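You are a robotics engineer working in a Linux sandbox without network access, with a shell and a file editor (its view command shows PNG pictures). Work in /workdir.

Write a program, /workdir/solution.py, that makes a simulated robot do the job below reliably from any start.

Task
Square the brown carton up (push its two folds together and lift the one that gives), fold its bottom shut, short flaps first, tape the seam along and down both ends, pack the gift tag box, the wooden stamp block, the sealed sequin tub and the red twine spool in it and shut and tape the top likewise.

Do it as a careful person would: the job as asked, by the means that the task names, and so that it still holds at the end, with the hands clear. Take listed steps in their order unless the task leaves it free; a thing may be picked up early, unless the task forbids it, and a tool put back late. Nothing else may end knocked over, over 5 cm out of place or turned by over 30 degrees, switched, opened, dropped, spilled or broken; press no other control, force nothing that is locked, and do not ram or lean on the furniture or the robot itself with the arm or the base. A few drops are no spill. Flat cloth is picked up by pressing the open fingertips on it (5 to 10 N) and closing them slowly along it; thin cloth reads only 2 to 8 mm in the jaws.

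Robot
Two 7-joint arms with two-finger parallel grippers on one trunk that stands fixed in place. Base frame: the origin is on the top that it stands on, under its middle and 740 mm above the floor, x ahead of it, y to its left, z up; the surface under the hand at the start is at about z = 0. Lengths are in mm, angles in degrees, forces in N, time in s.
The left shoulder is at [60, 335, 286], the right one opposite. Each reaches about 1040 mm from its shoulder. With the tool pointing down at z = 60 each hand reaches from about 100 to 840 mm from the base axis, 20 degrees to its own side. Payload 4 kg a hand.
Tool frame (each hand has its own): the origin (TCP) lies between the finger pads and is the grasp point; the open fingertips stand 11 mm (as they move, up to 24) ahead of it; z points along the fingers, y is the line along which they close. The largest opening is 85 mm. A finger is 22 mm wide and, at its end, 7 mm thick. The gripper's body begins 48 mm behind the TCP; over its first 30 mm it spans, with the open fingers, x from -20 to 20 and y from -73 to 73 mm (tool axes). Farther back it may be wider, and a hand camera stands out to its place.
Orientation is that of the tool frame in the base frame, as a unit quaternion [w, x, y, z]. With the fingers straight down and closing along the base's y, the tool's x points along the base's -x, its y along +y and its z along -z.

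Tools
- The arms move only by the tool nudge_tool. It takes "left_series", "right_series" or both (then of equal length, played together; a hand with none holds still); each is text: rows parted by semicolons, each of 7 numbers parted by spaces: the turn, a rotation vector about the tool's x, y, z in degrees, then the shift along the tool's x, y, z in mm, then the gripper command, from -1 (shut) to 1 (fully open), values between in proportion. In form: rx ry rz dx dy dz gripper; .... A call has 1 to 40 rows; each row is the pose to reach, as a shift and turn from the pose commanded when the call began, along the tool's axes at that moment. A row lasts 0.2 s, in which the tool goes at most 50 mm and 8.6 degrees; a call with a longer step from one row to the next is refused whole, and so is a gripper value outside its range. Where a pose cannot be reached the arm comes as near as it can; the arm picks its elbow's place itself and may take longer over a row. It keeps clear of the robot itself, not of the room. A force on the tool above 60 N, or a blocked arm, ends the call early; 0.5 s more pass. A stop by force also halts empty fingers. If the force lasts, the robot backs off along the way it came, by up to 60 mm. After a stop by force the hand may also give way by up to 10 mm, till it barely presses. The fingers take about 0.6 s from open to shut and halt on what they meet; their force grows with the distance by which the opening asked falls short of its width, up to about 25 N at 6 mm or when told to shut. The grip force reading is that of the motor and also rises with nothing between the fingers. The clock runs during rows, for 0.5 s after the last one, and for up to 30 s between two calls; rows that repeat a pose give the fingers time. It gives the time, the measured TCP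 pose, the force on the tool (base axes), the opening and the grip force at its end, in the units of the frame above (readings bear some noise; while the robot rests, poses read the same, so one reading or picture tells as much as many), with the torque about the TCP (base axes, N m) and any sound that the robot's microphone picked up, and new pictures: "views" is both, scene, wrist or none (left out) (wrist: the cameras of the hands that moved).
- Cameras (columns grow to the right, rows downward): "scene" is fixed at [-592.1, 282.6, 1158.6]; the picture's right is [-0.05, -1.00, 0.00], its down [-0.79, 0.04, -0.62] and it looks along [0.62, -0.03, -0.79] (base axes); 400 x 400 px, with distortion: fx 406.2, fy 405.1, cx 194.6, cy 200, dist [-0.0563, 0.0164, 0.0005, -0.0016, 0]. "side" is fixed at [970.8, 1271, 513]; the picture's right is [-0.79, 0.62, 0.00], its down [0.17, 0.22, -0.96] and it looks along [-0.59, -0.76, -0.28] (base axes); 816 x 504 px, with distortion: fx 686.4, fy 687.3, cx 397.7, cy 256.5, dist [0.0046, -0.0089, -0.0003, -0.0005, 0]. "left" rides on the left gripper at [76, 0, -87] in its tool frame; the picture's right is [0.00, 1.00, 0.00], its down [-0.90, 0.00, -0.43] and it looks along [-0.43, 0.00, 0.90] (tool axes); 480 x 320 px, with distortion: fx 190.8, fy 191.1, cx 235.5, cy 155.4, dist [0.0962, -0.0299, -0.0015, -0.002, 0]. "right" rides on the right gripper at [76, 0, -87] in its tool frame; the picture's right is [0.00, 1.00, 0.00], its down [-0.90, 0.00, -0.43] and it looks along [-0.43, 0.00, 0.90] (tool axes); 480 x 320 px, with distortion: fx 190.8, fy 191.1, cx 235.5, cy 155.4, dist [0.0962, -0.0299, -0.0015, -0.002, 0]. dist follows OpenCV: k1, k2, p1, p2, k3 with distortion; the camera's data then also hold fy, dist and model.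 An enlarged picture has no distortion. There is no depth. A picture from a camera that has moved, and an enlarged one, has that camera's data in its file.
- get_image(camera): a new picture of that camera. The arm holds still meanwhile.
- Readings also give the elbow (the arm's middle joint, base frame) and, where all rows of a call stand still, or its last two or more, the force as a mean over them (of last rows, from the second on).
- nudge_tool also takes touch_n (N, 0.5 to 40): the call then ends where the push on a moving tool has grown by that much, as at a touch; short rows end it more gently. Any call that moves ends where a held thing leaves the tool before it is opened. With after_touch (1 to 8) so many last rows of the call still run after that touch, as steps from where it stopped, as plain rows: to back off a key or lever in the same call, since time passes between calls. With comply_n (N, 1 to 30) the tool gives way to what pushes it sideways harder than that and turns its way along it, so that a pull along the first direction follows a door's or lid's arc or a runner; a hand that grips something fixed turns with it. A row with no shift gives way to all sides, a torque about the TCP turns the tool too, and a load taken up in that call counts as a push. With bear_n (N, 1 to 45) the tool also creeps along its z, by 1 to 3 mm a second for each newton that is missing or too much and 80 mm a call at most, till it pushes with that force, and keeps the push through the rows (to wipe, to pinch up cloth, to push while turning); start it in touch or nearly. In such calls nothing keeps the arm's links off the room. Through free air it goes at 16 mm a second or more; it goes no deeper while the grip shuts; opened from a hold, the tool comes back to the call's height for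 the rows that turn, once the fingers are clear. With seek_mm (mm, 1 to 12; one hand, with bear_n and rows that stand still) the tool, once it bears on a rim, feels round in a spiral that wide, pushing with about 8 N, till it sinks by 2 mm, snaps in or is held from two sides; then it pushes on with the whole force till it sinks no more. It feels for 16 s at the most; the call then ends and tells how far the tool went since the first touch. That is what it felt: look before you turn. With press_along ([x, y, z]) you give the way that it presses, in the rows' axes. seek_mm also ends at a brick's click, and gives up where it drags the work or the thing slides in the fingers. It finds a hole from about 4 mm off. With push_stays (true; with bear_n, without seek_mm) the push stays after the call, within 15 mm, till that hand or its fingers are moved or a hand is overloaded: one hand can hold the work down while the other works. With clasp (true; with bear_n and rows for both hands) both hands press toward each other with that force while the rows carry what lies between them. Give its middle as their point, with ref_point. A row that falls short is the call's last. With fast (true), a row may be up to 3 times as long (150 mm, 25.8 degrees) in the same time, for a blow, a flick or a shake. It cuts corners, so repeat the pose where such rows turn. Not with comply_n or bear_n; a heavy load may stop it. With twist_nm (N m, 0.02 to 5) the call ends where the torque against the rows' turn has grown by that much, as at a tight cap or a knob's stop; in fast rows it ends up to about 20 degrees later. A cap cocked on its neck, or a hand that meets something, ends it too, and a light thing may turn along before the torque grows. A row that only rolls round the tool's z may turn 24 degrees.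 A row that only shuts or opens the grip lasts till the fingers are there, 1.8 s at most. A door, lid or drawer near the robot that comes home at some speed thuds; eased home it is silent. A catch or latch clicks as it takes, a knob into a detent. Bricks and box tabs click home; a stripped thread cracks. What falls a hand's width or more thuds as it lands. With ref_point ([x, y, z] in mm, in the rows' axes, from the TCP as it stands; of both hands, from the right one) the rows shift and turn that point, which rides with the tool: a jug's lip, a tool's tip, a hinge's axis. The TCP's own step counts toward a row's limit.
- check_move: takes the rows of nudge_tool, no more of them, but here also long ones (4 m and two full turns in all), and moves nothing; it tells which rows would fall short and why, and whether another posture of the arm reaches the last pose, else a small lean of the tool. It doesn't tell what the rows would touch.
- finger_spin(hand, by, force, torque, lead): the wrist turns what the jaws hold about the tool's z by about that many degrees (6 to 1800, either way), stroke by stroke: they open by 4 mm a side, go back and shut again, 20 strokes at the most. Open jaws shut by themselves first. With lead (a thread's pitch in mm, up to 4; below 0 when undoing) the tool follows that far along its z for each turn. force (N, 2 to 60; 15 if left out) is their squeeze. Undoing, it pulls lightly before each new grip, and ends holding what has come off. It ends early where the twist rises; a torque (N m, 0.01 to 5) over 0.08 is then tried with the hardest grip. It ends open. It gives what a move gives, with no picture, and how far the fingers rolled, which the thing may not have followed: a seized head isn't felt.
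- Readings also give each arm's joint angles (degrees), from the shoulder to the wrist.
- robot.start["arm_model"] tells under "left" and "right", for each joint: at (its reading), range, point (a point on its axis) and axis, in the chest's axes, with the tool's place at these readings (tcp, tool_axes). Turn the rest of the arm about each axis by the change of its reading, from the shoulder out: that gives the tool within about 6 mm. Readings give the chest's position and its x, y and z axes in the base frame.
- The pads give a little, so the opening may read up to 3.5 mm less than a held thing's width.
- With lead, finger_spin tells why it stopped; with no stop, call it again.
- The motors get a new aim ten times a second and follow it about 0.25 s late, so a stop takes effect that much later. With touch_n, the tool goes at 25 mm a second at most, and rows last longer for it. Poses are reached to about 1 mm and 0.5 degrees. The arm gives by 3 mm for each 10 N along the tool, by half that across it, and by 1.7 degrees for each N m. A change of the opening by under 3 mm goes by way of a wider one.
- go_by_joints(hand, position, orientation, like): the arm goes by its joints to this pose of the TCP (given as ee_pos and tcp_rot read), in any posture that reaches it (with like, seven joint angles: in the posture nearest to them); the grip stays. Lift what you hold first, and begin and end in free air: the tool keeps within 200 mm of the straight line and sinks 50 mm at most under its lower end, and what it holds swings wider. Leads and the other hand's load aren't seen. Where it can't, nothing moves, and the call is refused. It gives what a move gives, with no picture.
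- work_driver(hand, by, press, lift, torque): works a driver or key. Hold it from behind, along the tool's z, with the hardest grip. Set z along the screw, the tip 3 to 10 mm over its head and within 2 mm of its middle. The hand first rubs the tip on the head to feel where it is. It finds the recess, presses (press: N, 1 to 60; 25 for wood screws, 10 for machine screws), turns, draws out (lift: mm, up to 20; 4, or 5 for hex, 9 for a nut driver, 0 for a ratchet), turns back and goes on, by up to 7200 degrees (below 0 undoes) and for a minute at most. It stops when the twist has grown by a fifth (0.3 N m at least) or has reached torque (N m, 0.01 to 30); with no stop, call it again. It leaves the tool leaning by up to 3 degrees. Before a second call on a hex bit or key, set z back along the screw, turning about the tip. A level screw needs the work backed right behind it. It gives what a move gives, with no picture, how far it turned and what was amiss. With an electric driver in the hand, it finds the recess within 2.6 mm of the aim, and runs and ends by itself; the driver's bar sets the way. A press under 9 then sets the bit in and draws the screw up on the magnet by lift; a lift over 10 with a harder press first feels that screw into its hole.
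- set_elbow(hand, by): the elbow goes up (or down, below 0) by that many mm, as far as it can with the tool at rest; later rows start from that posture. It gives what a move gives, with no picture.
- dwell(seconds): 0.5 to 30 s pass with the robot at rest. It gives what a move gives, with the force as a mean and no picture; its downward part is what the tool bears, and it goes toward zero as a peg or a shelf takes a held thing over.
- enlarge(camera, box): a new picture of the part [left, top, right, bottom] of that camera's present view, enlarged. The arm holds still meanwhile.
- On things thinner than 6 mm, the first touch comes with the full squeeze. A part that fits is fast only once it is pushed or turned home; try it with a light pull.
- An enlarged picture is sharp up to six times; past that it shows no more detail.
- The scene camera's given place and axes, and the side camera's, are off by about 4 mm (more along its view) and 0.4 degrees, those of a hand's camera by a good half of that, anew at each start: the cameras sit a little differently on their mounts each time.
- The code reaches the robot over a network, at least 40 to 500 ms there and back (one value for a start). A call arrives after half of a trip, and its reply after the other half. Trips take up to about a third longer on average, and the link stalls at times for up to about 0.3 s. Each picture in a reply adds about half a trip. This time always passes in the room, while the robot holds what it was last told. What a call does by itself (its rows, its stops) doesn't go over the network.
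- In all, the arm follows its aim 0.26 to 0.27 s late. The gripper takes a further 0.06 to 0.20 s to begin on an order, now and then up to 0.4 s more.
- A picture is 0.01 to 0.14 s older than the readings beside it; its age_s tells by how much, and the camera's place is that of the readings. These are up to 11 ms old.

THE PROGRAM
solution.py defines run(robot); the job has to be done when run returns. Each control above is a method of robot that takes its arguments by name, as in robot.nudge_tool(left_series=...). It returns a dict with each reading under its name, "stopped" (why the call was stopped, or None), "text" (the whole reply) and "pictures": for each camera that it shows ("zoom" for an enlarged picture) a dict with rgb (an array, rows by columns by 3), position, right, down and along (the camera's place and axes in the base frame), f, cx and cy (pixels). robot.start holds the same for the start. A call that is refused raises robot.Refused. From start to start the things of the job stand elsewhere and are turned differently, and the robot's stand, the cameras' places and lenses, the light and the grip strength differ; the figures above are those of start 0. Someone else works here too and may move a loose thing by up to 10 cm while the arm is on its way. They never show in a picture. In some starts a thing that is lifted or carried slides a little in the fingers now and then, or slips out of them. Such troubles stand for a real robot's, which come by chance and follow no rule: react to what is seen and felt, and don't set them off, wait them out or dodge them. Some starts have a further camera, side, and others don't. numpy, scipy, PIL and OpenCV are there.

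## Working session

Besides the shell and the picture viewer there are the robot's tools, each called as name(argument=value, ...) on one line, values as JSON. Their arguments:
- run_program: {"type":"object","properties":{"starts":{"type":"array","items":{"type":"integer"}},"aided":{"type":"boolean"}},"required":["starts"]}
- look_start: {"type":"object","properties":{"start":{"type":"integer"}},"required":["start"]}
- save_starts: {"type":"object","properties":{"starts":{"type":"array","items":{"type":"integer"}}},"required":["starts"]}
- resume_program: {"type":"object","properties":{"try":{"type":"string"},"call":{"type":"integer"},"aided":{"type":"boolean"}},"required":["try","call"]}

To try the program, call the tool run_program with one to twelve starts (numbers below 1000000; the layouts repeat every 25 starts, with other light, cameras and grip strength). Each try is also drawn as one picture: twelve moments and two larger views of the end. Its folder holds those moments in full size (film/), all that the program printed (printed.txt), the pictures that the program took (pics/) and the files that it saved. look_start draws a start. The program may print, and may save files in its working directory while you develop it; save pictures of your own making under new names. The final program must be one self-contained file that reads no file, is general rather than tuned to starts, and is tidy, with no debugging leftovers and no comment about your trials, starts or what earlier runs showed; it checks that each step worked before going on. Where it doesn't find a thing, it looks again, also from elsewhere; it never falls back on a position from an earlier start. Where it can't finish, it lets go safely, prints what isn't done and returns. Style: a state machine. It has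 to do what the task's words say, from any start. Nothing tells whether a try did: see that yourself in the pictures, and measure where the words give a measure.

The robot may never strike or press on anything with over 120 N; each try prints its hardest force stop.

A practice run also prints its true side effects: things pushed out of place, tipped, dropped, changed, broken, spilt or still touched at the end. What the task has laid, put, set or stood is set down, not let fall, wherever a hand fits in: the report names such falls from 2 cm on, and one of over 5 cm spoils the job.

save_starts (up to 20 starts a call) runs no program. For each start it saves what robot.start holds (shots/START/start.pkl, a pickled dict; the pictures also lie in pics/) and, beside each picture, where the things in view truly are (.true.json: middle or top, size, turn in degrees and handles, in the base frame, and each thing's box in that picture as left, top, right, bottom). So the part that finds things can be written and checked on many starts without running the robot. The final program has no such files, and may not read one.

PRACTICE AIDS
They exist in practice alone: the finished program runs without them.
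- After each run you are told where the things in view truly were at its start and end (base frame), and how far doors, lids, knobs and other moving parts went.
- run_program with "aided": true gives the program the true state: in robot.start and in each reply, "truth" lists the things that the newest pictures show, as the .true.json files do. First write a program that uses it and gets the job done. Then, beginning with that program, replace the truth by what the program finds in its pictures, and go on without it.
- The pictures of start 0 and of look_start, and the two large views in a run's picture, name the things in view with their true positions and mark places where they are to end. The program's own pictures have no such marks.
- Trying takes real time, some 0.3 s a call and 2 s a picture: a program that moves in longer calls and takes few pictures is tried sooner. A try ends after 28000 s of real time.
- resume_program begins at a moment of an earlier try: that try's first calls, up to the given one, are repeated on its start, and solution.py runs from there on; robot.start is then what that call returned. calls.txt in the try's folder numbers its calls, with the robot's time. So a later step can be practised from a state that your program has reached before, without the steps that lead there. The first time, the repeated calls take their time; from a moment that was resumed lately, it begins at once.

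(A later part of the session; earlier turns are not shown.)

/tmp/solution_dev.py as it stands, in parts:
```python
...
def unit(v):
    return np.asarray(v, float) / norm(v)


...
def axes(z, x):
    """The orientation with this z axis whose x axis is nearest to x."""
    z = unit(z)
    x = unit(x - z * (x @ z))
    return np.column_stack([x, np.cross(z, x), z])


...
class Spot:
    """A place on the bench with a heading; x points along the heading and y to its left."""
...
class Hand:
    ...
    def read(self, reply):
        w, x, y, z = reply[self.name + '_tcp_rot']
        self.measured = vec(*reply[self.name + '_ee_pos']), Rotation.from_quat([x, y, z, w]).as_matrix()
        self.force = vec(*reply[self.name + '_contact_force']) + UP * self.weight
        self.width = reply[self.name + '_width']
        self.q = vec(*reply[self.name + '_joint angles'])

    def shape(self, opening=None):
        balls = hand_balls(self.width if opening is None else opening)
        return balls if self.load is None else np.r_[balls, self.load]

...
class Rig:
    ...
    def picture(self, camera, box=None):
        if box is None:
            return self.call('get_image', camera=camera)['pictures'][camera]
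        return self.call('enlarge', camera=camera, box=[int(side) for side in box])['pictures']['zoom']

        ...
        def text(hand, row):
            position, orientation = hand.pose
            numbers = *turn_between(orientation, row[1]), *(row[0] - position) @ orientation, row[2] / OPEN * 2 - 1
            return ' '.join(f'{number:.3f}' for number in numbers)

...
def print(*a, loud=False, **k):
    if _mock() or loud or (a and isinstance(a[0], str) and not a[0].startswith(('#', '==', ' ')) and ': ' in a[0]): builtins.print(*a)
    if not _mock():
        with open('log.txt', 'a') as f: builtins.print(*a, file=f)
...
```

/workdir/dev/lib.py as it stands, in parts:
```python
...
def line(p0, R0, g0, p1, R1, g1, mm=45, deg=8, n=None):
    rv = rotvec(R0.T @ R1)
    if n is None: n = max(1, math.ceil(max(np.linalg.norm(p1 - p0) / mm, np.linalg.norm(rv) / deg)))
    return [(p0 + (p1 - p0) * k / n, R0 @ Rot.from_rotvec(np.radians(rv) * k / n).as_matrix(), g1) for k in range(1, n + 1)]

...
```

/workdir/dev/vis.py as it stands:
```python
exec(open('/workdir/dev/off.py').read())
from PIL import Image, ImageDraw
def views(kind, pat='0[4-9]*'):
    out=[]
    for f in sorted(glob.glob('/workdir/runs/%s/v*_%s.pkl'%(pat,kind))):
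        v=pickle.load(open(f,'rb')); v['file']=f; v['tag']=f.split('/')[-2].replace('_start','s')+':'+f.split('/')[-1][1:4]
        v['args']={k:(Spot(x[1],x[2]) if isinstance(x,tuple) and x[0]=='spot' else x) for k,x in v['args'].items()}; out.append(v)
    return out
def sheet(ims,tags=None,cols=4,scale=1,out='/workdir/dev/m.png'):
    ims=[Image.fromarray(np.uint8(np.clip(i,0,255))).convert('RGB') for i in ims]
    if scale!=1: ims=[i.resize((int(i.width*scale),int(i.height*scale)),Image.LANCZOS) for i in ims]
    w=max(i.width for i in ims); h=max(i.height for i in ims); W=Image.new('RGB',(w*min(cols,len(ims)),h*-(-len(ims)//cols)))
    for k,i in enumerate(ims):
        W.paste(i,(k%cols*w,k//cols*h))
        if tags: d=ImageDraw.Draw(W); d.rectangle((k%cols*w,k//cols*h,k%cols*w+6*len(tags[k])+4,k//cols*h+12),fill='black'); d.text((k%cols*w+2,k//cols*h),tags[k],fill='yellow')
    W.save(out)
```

View /workdir/dev/m.png

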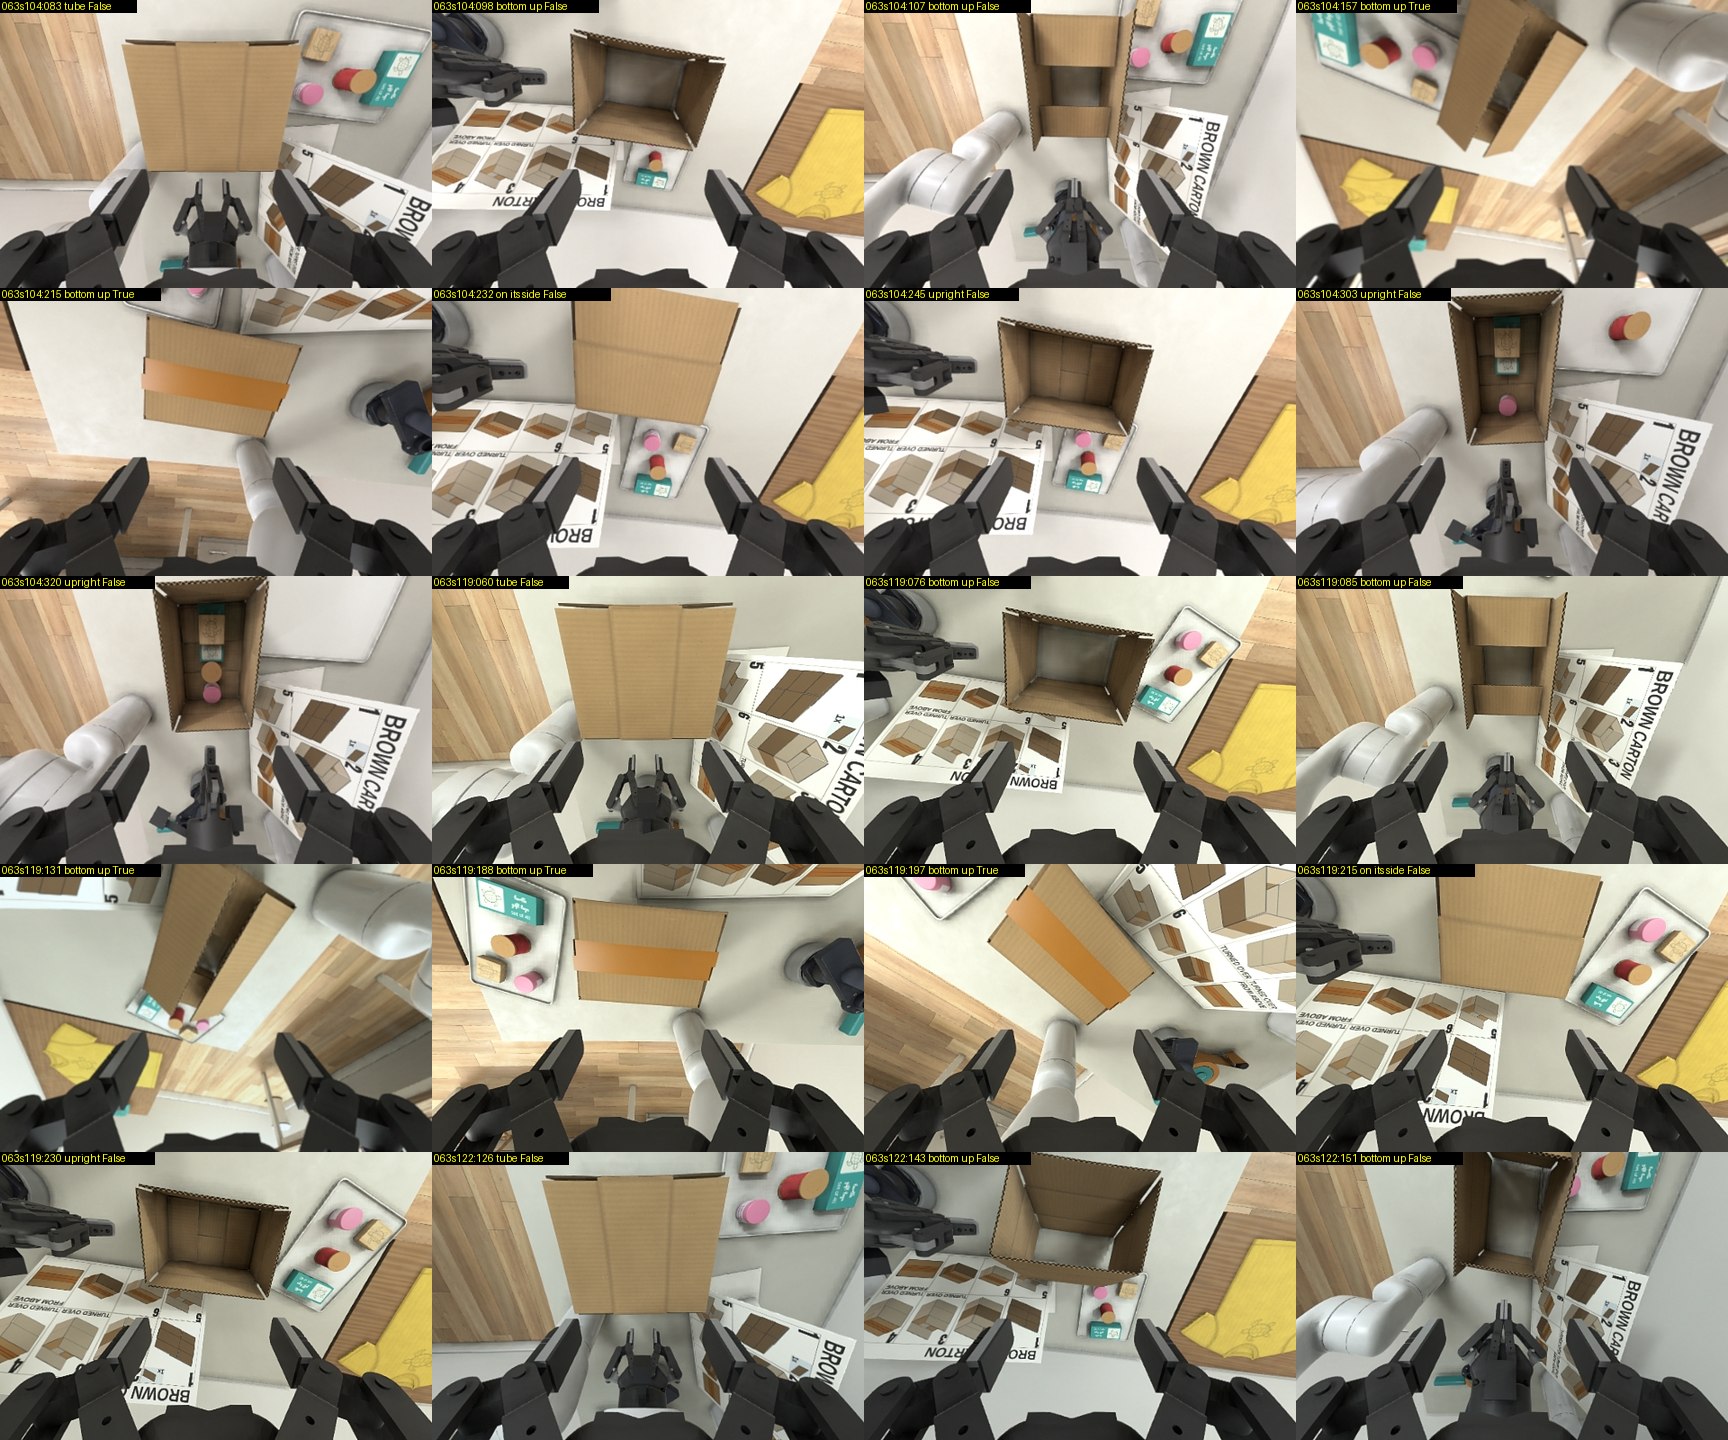

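```bash
cd /workdir && cat > /tmp/t.py <<'E'
exec(open('/workdir/dev/vis.py').read())
T=views('tray','06[03]*'); G=views('gun','06[23]*'); I=views('item','063*')
V=[T[k] for k in (0,3,8,13)]+[G[k] for k in (0,4,10,13,14,16,19,21)]+[I[k] for k in (0,1,3,5)]
sheet([v['view']['rgb'] for v in V],[v['tag'] for v in V],scale=1)
E
python3 /tmp/t.py
```

```text
(no output)
```

View /workdir/dev/m.png

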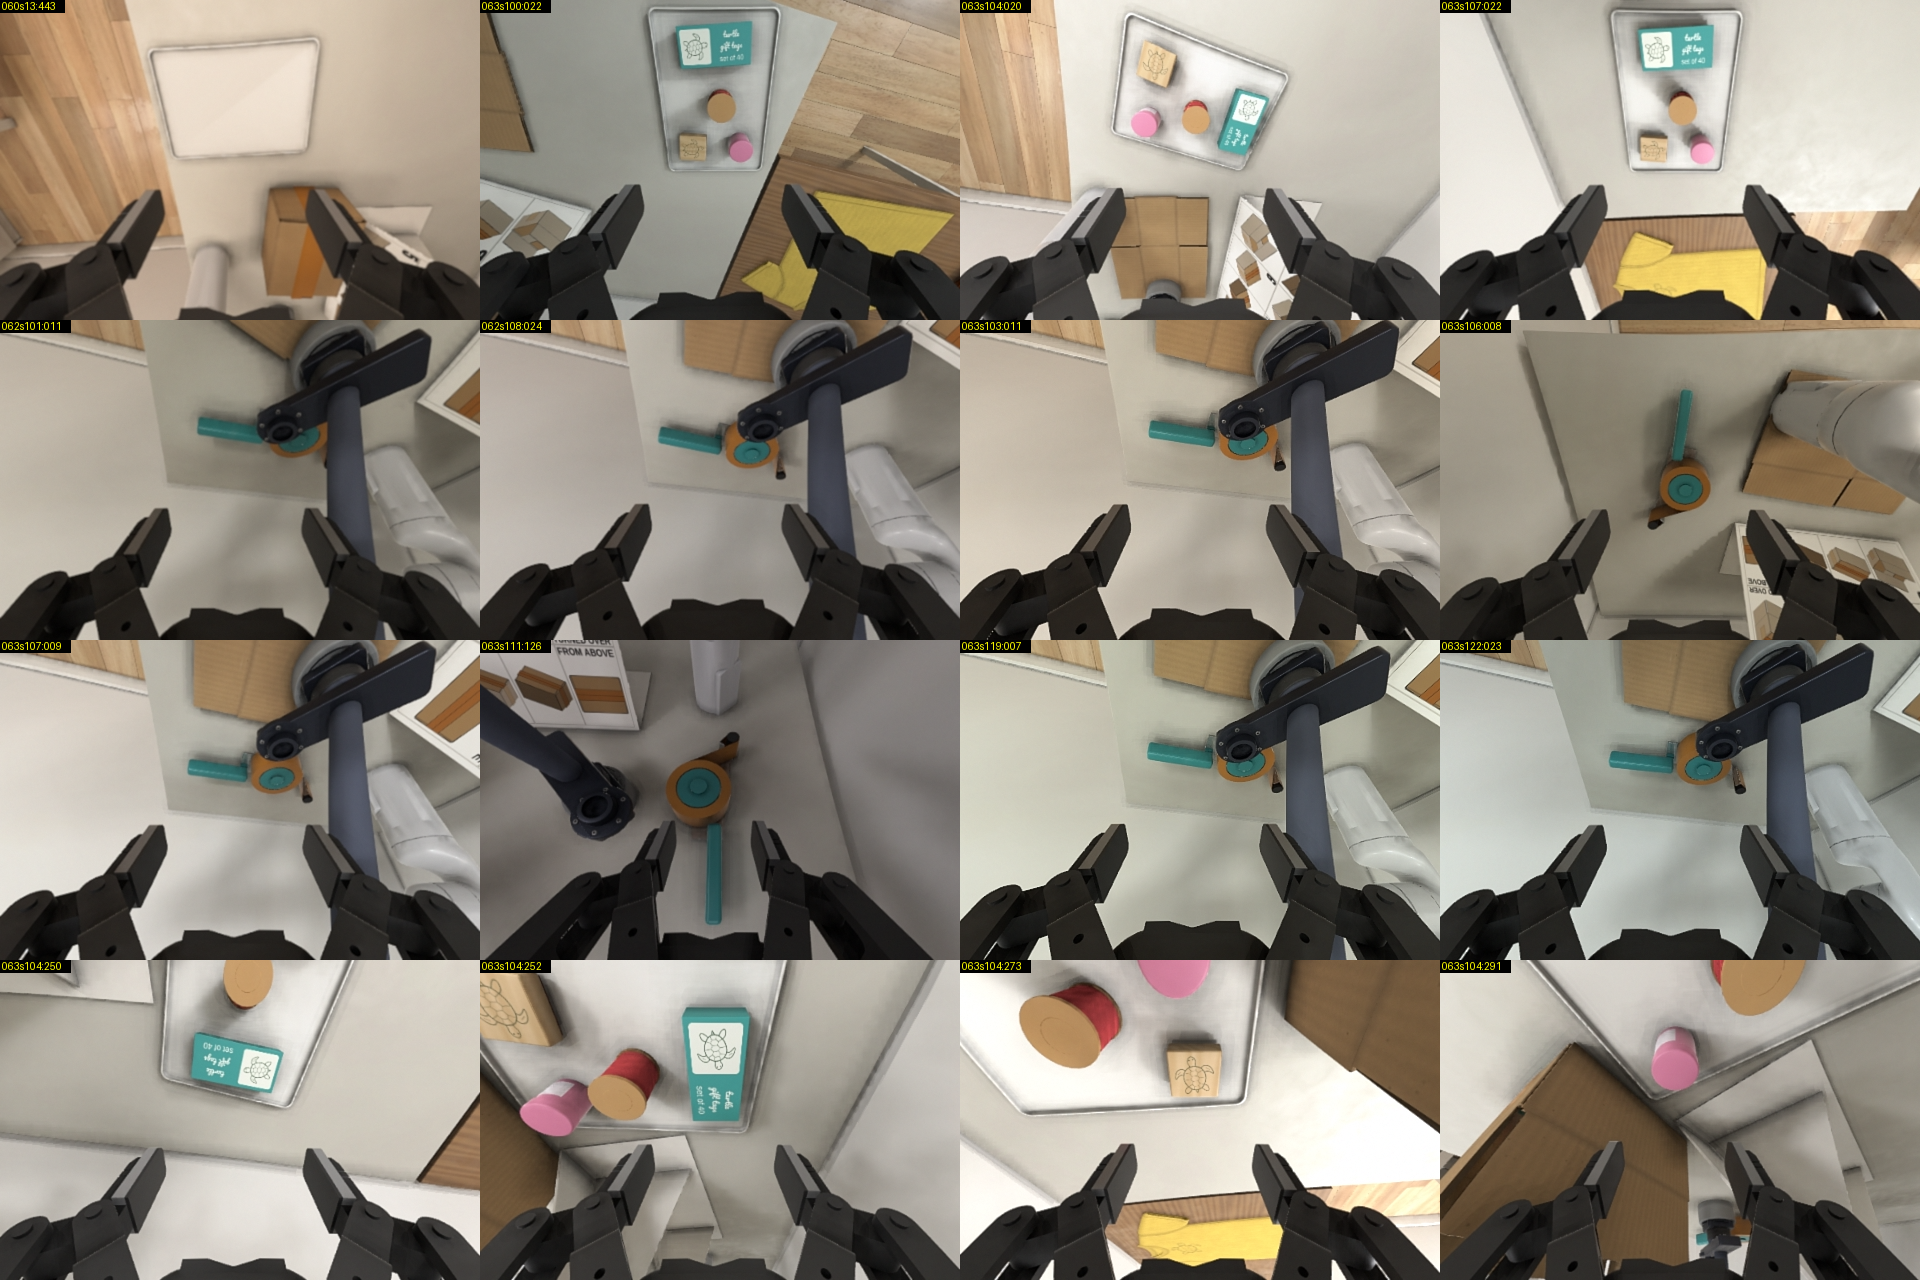

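```bash
cd /workdir && cat > src/e_vision.py <<'E'
# ---------------------------------------------------------------------------------------------- seeing

class Sight:
    """A picture freed of distortion and colour cast."""

    def __init__(self, picture):
        self.position = vec(*picture['position'])
        self.axes = vec(picture['right'], picture['down'], picture['along']).T
        self.focal, self.centre = vec(picture['f'], picture.get('fy', picture['f'])), vec(picture['cx'], picture['cy'])
        rgb = picture['rgb'].astype(np.float32)
        if picture.get('dist') is not None:
            matrix = np.r_[np.c_[np.diag(self.focal), self.centre], [UP]]
            across, down = cv2.initUndistortRectifyMap(matrix, vec(*picture['dist']), None, matrix, rgb.shape[1::-1],
                                                       cv2.CV_32FC1)
            rgb = cv2.remap(rgb, across, down, cv2.INTER_LINEAR, borderMode=cv2.BORDER_REPLICATE)
        pixels = rgb[::4, ::4].reshape(-1, 3)
        pixels = pixels[(pixels.min(1) > 60) & (pixels.max(1) < 250)]
        grey = np.median(pixels[np.ptp(pixels, axis=1) <= np.percentile(np.ptp(pixels, axis=1), 20) + 22], 0)
        self.rgb = rgb / grey
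        red, green, blue = np.moveaxis(cv2.GaussianBlur(self.rgb, (0, 0), .6), 2, 0)
        self.light = (red + green + blue) / 3
        self.chroma = np.dstack([red - green, (red + green) / 2 - blue]) / (self.light[..., None] + .12)

    def pixels(self, points):
        local = (points - self.position) @ self.axes
        return self.centre + self.focal * local[..., :2] / np.maximum(local[..., 2:], 1)

    def on_level(self, pixels, height):
        rays = np.c_[(pixels - self.centre) / self.focal, np.ones(len(pixels))] @ self.axes.T
        return self.position + rays * (height - self.position[2]) / rays[:, 2:]
E
cat > /tmp/t.py <<'E'
exec(open('/workdir/dev/vis.py').read())
import collections
C=collections.defaultdict(list)
def sp(t,turn=0): return Spot(t['centre'],t['yaw']+turn)
def add(n,s,p):
    u=s.pixels(p); x,y=np.round(u).astype(int)
    if 3<x<476 and 3<y<185: C[n].append([*s.chroma[y-1:y+2,x-1:x+2].mean((0,1)),s.light[y,x]])
acc=[]
for v in views('layout','06*')+views('tray','06*')+views('item','06*')+views('gun','06*')+views('flat','06*'):
    s=Sight(v['view']); T=v['truth']
    if v['kind']=='flat' and 'brown carton' in T: add('flat',s,sp(T['brown carton'],180).at(20,20,8)); add('bench',s,sp(T['brown carton'],180).at(140,0,0))
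    if v['kind'] in('tray','item'):
        for n,z in (('wooden stamp block',28),('sealed sequin tub',54),('red twine spool',64)):
            if n in T: add(n,s,sp(T[n]).at(12,0,z))
        if 'gift tag box' in T: add('gift',s,sp(T['gift tag box']).at(0,22,36))
        if 'order tray' in T: add('tray',s,sp(T['order tray']).at(-65,0,4))
        if 'red twine spool' in T:
            c=sp(T['red twine spool']).centre; d=unit((s.position-c)*[1,1,0])
            if norm((s.position-c)[:2])>90: add('red',s,c+d*20+UP*25)
    if v['kind']=='gun' and 'teal tape gun' in T:
        t=T['teal tape gun']; g=Spot(t['handles'][0],t['yaw']); add('handle',s,g.at(0,0,44)); add('roll',s,g.at(133,27-45,55))
    if v['kind']=='layout' and 'carton leaflet' in T:
        L=sp(T['carton leaflet'],180); X,S=np.meshgrid(np.arange(-230,230,.5),np.arange(345,-20,-.5)); foot,top=L.at(y=96),L.at(y=-92,z=265)
        P=foot+X[...,None]*-L.x+S[...,None]*unit(top-foot); u=s.pixels(P).astype(np.float32); acc.append(cv2.remap(s.rgb,u[...,0],u[...,1],1,borderValue=(np.nan,)*3))
for v in views('carton','063*'):
    s=Sight(v['view']); T=v['truth']; c=true=None
    if v['args']['stance']=='tube': add('tube',s,v['args']['guess'].at(0,0,158))
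    if v['args']['shut'] and T.get('brown carton front bottom flap',{}).get('now',0)>89: g=v['args']['guess']; add('tape',s,g.at(0,0,181)); add('lid',s,g.at(0,55,181))
for n,c in C.items():
    c=np.array(c); h=np.degrees(np.arctan2(c[:,1],c[:,0])); r=np.hypot(c[:,0],c[:,1]); print('%-20s n%3d hue'%(n,len(c)),np.percentile(h,[10,50,90]).round(),'sat',(100*np.percentile(r,[10,50,90])).round(),'light',(100*np.percentile(c[:,2],[10,50,90])).round())
A=np.array(acc); A[A.mean(-1)<.3]=np.nan; M=np.nanmedian(A,0); im=Image.fromarray(np.uint8(np.clip(np.nan_to_num(M)*190,0,255))); d=ImageDraw.Draw(im)
for x in range(-200,201,50): d.line((460+2*x,0,460+2*x,8),fill='red'); d.text((460+2*x,10),str(x),fill='red')
for s_ in range(0,340,25): d.line((0,690-2*s_,8,690-2*s_),fill='red'); d.text((10,685-2*s_),str(s_),fill='red')
im.save('dev/m.png')
E
python3 /tmp/t.py 2>&1 | grep -v Warn
```

```text
  A=np.array(acc); A[A.mean(-1)<.3]=np.nan; M=np.nanmedian(A,0); im=Image.fromarray(np.uint8(np.clip(np.nan_to_num(M)*190,0,255))); d=ImageDraw.Draw(im)
tray                 n 42 hue [-117. -109. -101.] sat [2. 3. 7.] light [114. 120. 138.]
wooden stamp block   n 39 hue [60. 65. 66.] sat [20. 25. 35.] light [ 63.  82. 102.]
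sealed sequin tub    n 35 hue [-7. -0.  1.] sat [28. 36. 41.] light [ 87.  97. 112.]
red twine spool      n 41 hue [58. 59. 59.] sat [38. 41. 42.] light [73. 80. 88.]
gift                 n 41 hue [-152. -151.   59.] sat [37. 58. 63.] light [49. 71. 78.]
red                  n 10 hue [25. 25. 30.] sat [80. 88. 92.] light [25. 27. 44.]
roll                 n 25 hue [55. 56. 57.] sat [47. 57. 75.] light [45. 53. 55.]
handle               n 20 hue [-152. -151. -149.] sat [53. 59. 62.] light [52. 56. 58.]
flat                 n 32 hue [58. 60. 61.] sat [34. 36. 37.] light [64. 74. 78.]
bench                n 21 hue [-161. -122.  104.] sat [0. 1. 1.] light [104. 115. 118.]
tube                 n  4 hue [59. 60. 61.] sat [35. 35. 37.] light [73. 75. 77.]
tape                 n  4 hue [57. 58. 59.] sat [73. 75. 77.] light [61. 63. 63.]
lid                  n  4 hue [59. 61. 61.] sat [32. 33. 35.] light [74. 77. 78.]
```

View /workdir/dev/m.png

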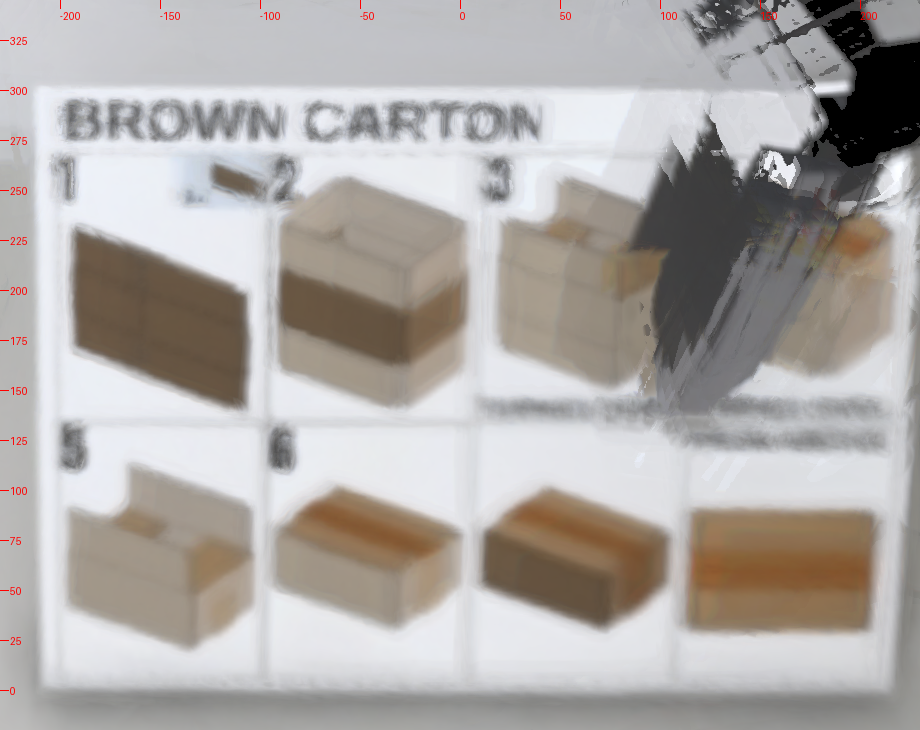

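```bash
cd /workdir && cat > /tmp/t.py <<'E'
exec(open('/workdir/dev/vis.py').read())
import warnings; warnings.simplefilter('ignore')
SS=[(Sight(v['view']),Spot(v['truth']['carton leaflet']['centre'],v['truth']['carton leaflet']['yaw']+180)) for v in views('layout','06*')+views('flat','063*')+views('carton','063*') if 'carton leaflet' in v['truth']]
def rect(ang,foot,step):
    acc=[]
    for s,L in SS:
        X,S=np.meshgrid(np.arange(-230,230,step),np.arange(320,-20,-step)); up=-L.y*cos(ang)+UP*sin(ang)
        if (s.position-L.at(y=foot))@(L.y*sin(ang)+UP*cos(ang))<120: continue
        u=s.pixels(L.at(y=foot)+X[...,None]*-L.x+S[...,None]*up).astype(np.float32); r=cv2.remap(s.rgb,u[...,0],u[...,1],1,borderValue=(np.nan,)*3); r[(r.mean(-1)<.33)|(u[...,1]>185)&(abs(abs(u[...,0]-236)-130)<80)]=np.nan; acc.append(r)
    return np.array(acc)
for ang in (58,60,62,64,66):
    print(ang,[round(1000*float(np.nanmean(np.nanstd((lambda A:(A[...,0]-A[...,2])/A.sum(-1))(rect(ang,foot,3.)[:,10:-10,10:-10]),0))),1) for foot in (90,93,96,99)])
M=np.nanmedian(rect(62,96,.5),0); im=Image.fromarray(np.uint8(np.clip(np.nan_to_num(M)*190,0,255))); d=ImageDraw.Draw(im)
for x in range(-200,201,50): d.line((460+2*x,0,460+2*x,8),fill='red'); d.text((460+2*x,10),str(x),fill='red')
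for s_ in range(0,320,25): d.line((0,640-2*s_,8,640-2*s_),fill='red'); d.text((10,635-2*s_),str(s_),fill='red')
im.save('dev/m.png')
E
python3 /tmp/t.py
```

```text
bash:  5212 Killed                     python3 /tmp/t.py
```

View /workdir/dev/m.png

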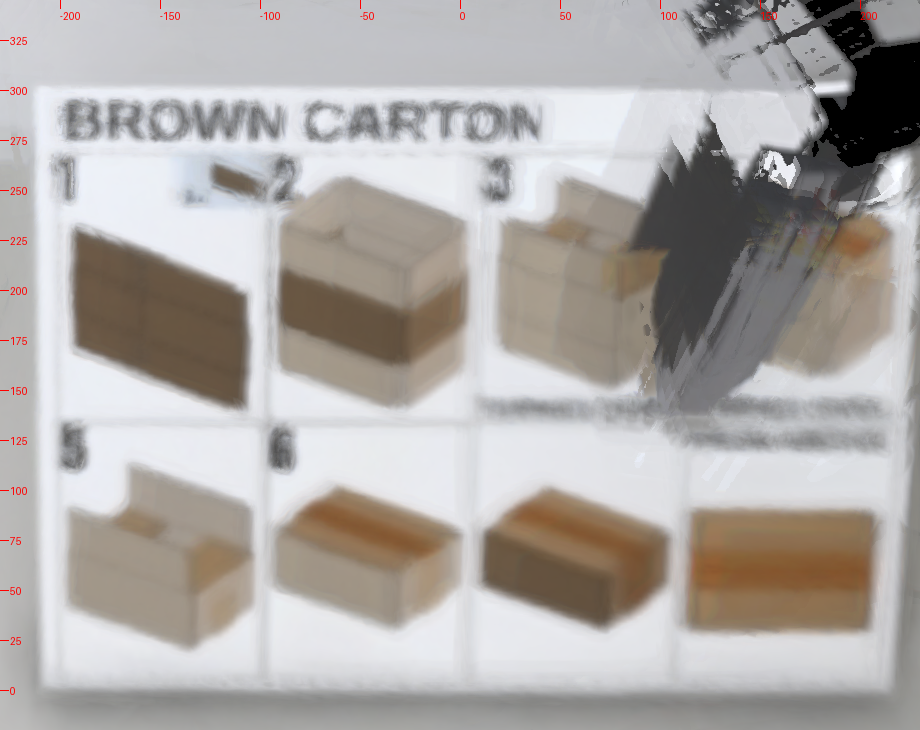

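```bash
cd /workdir && sed -i "s/views('layout','06\*')+views('flat','063\*')+views('carton','063\*')/views('layout','063*')[::2]+views('flat','063*')[::2]+views('carton','063*')/; s/rect(62,96,.5)/rect(62,96,1.)/; s/0,255))); d=/0,255))).resize((920,680),Image.BICUBIC); d=/" /tmp/t.py && python3 /tmp/t.py
```

```text
58 [21.5, 20.8, 20.3, 19.9]
60 [20.2, 19.8, 19.5, 19.6]
62 [19.5, 19.5, 19.8, 20.5]
64 [19.8, 20.3, 21.1, 22.1]
66 [20.9, 21.8, 22.9, 24.2]
```

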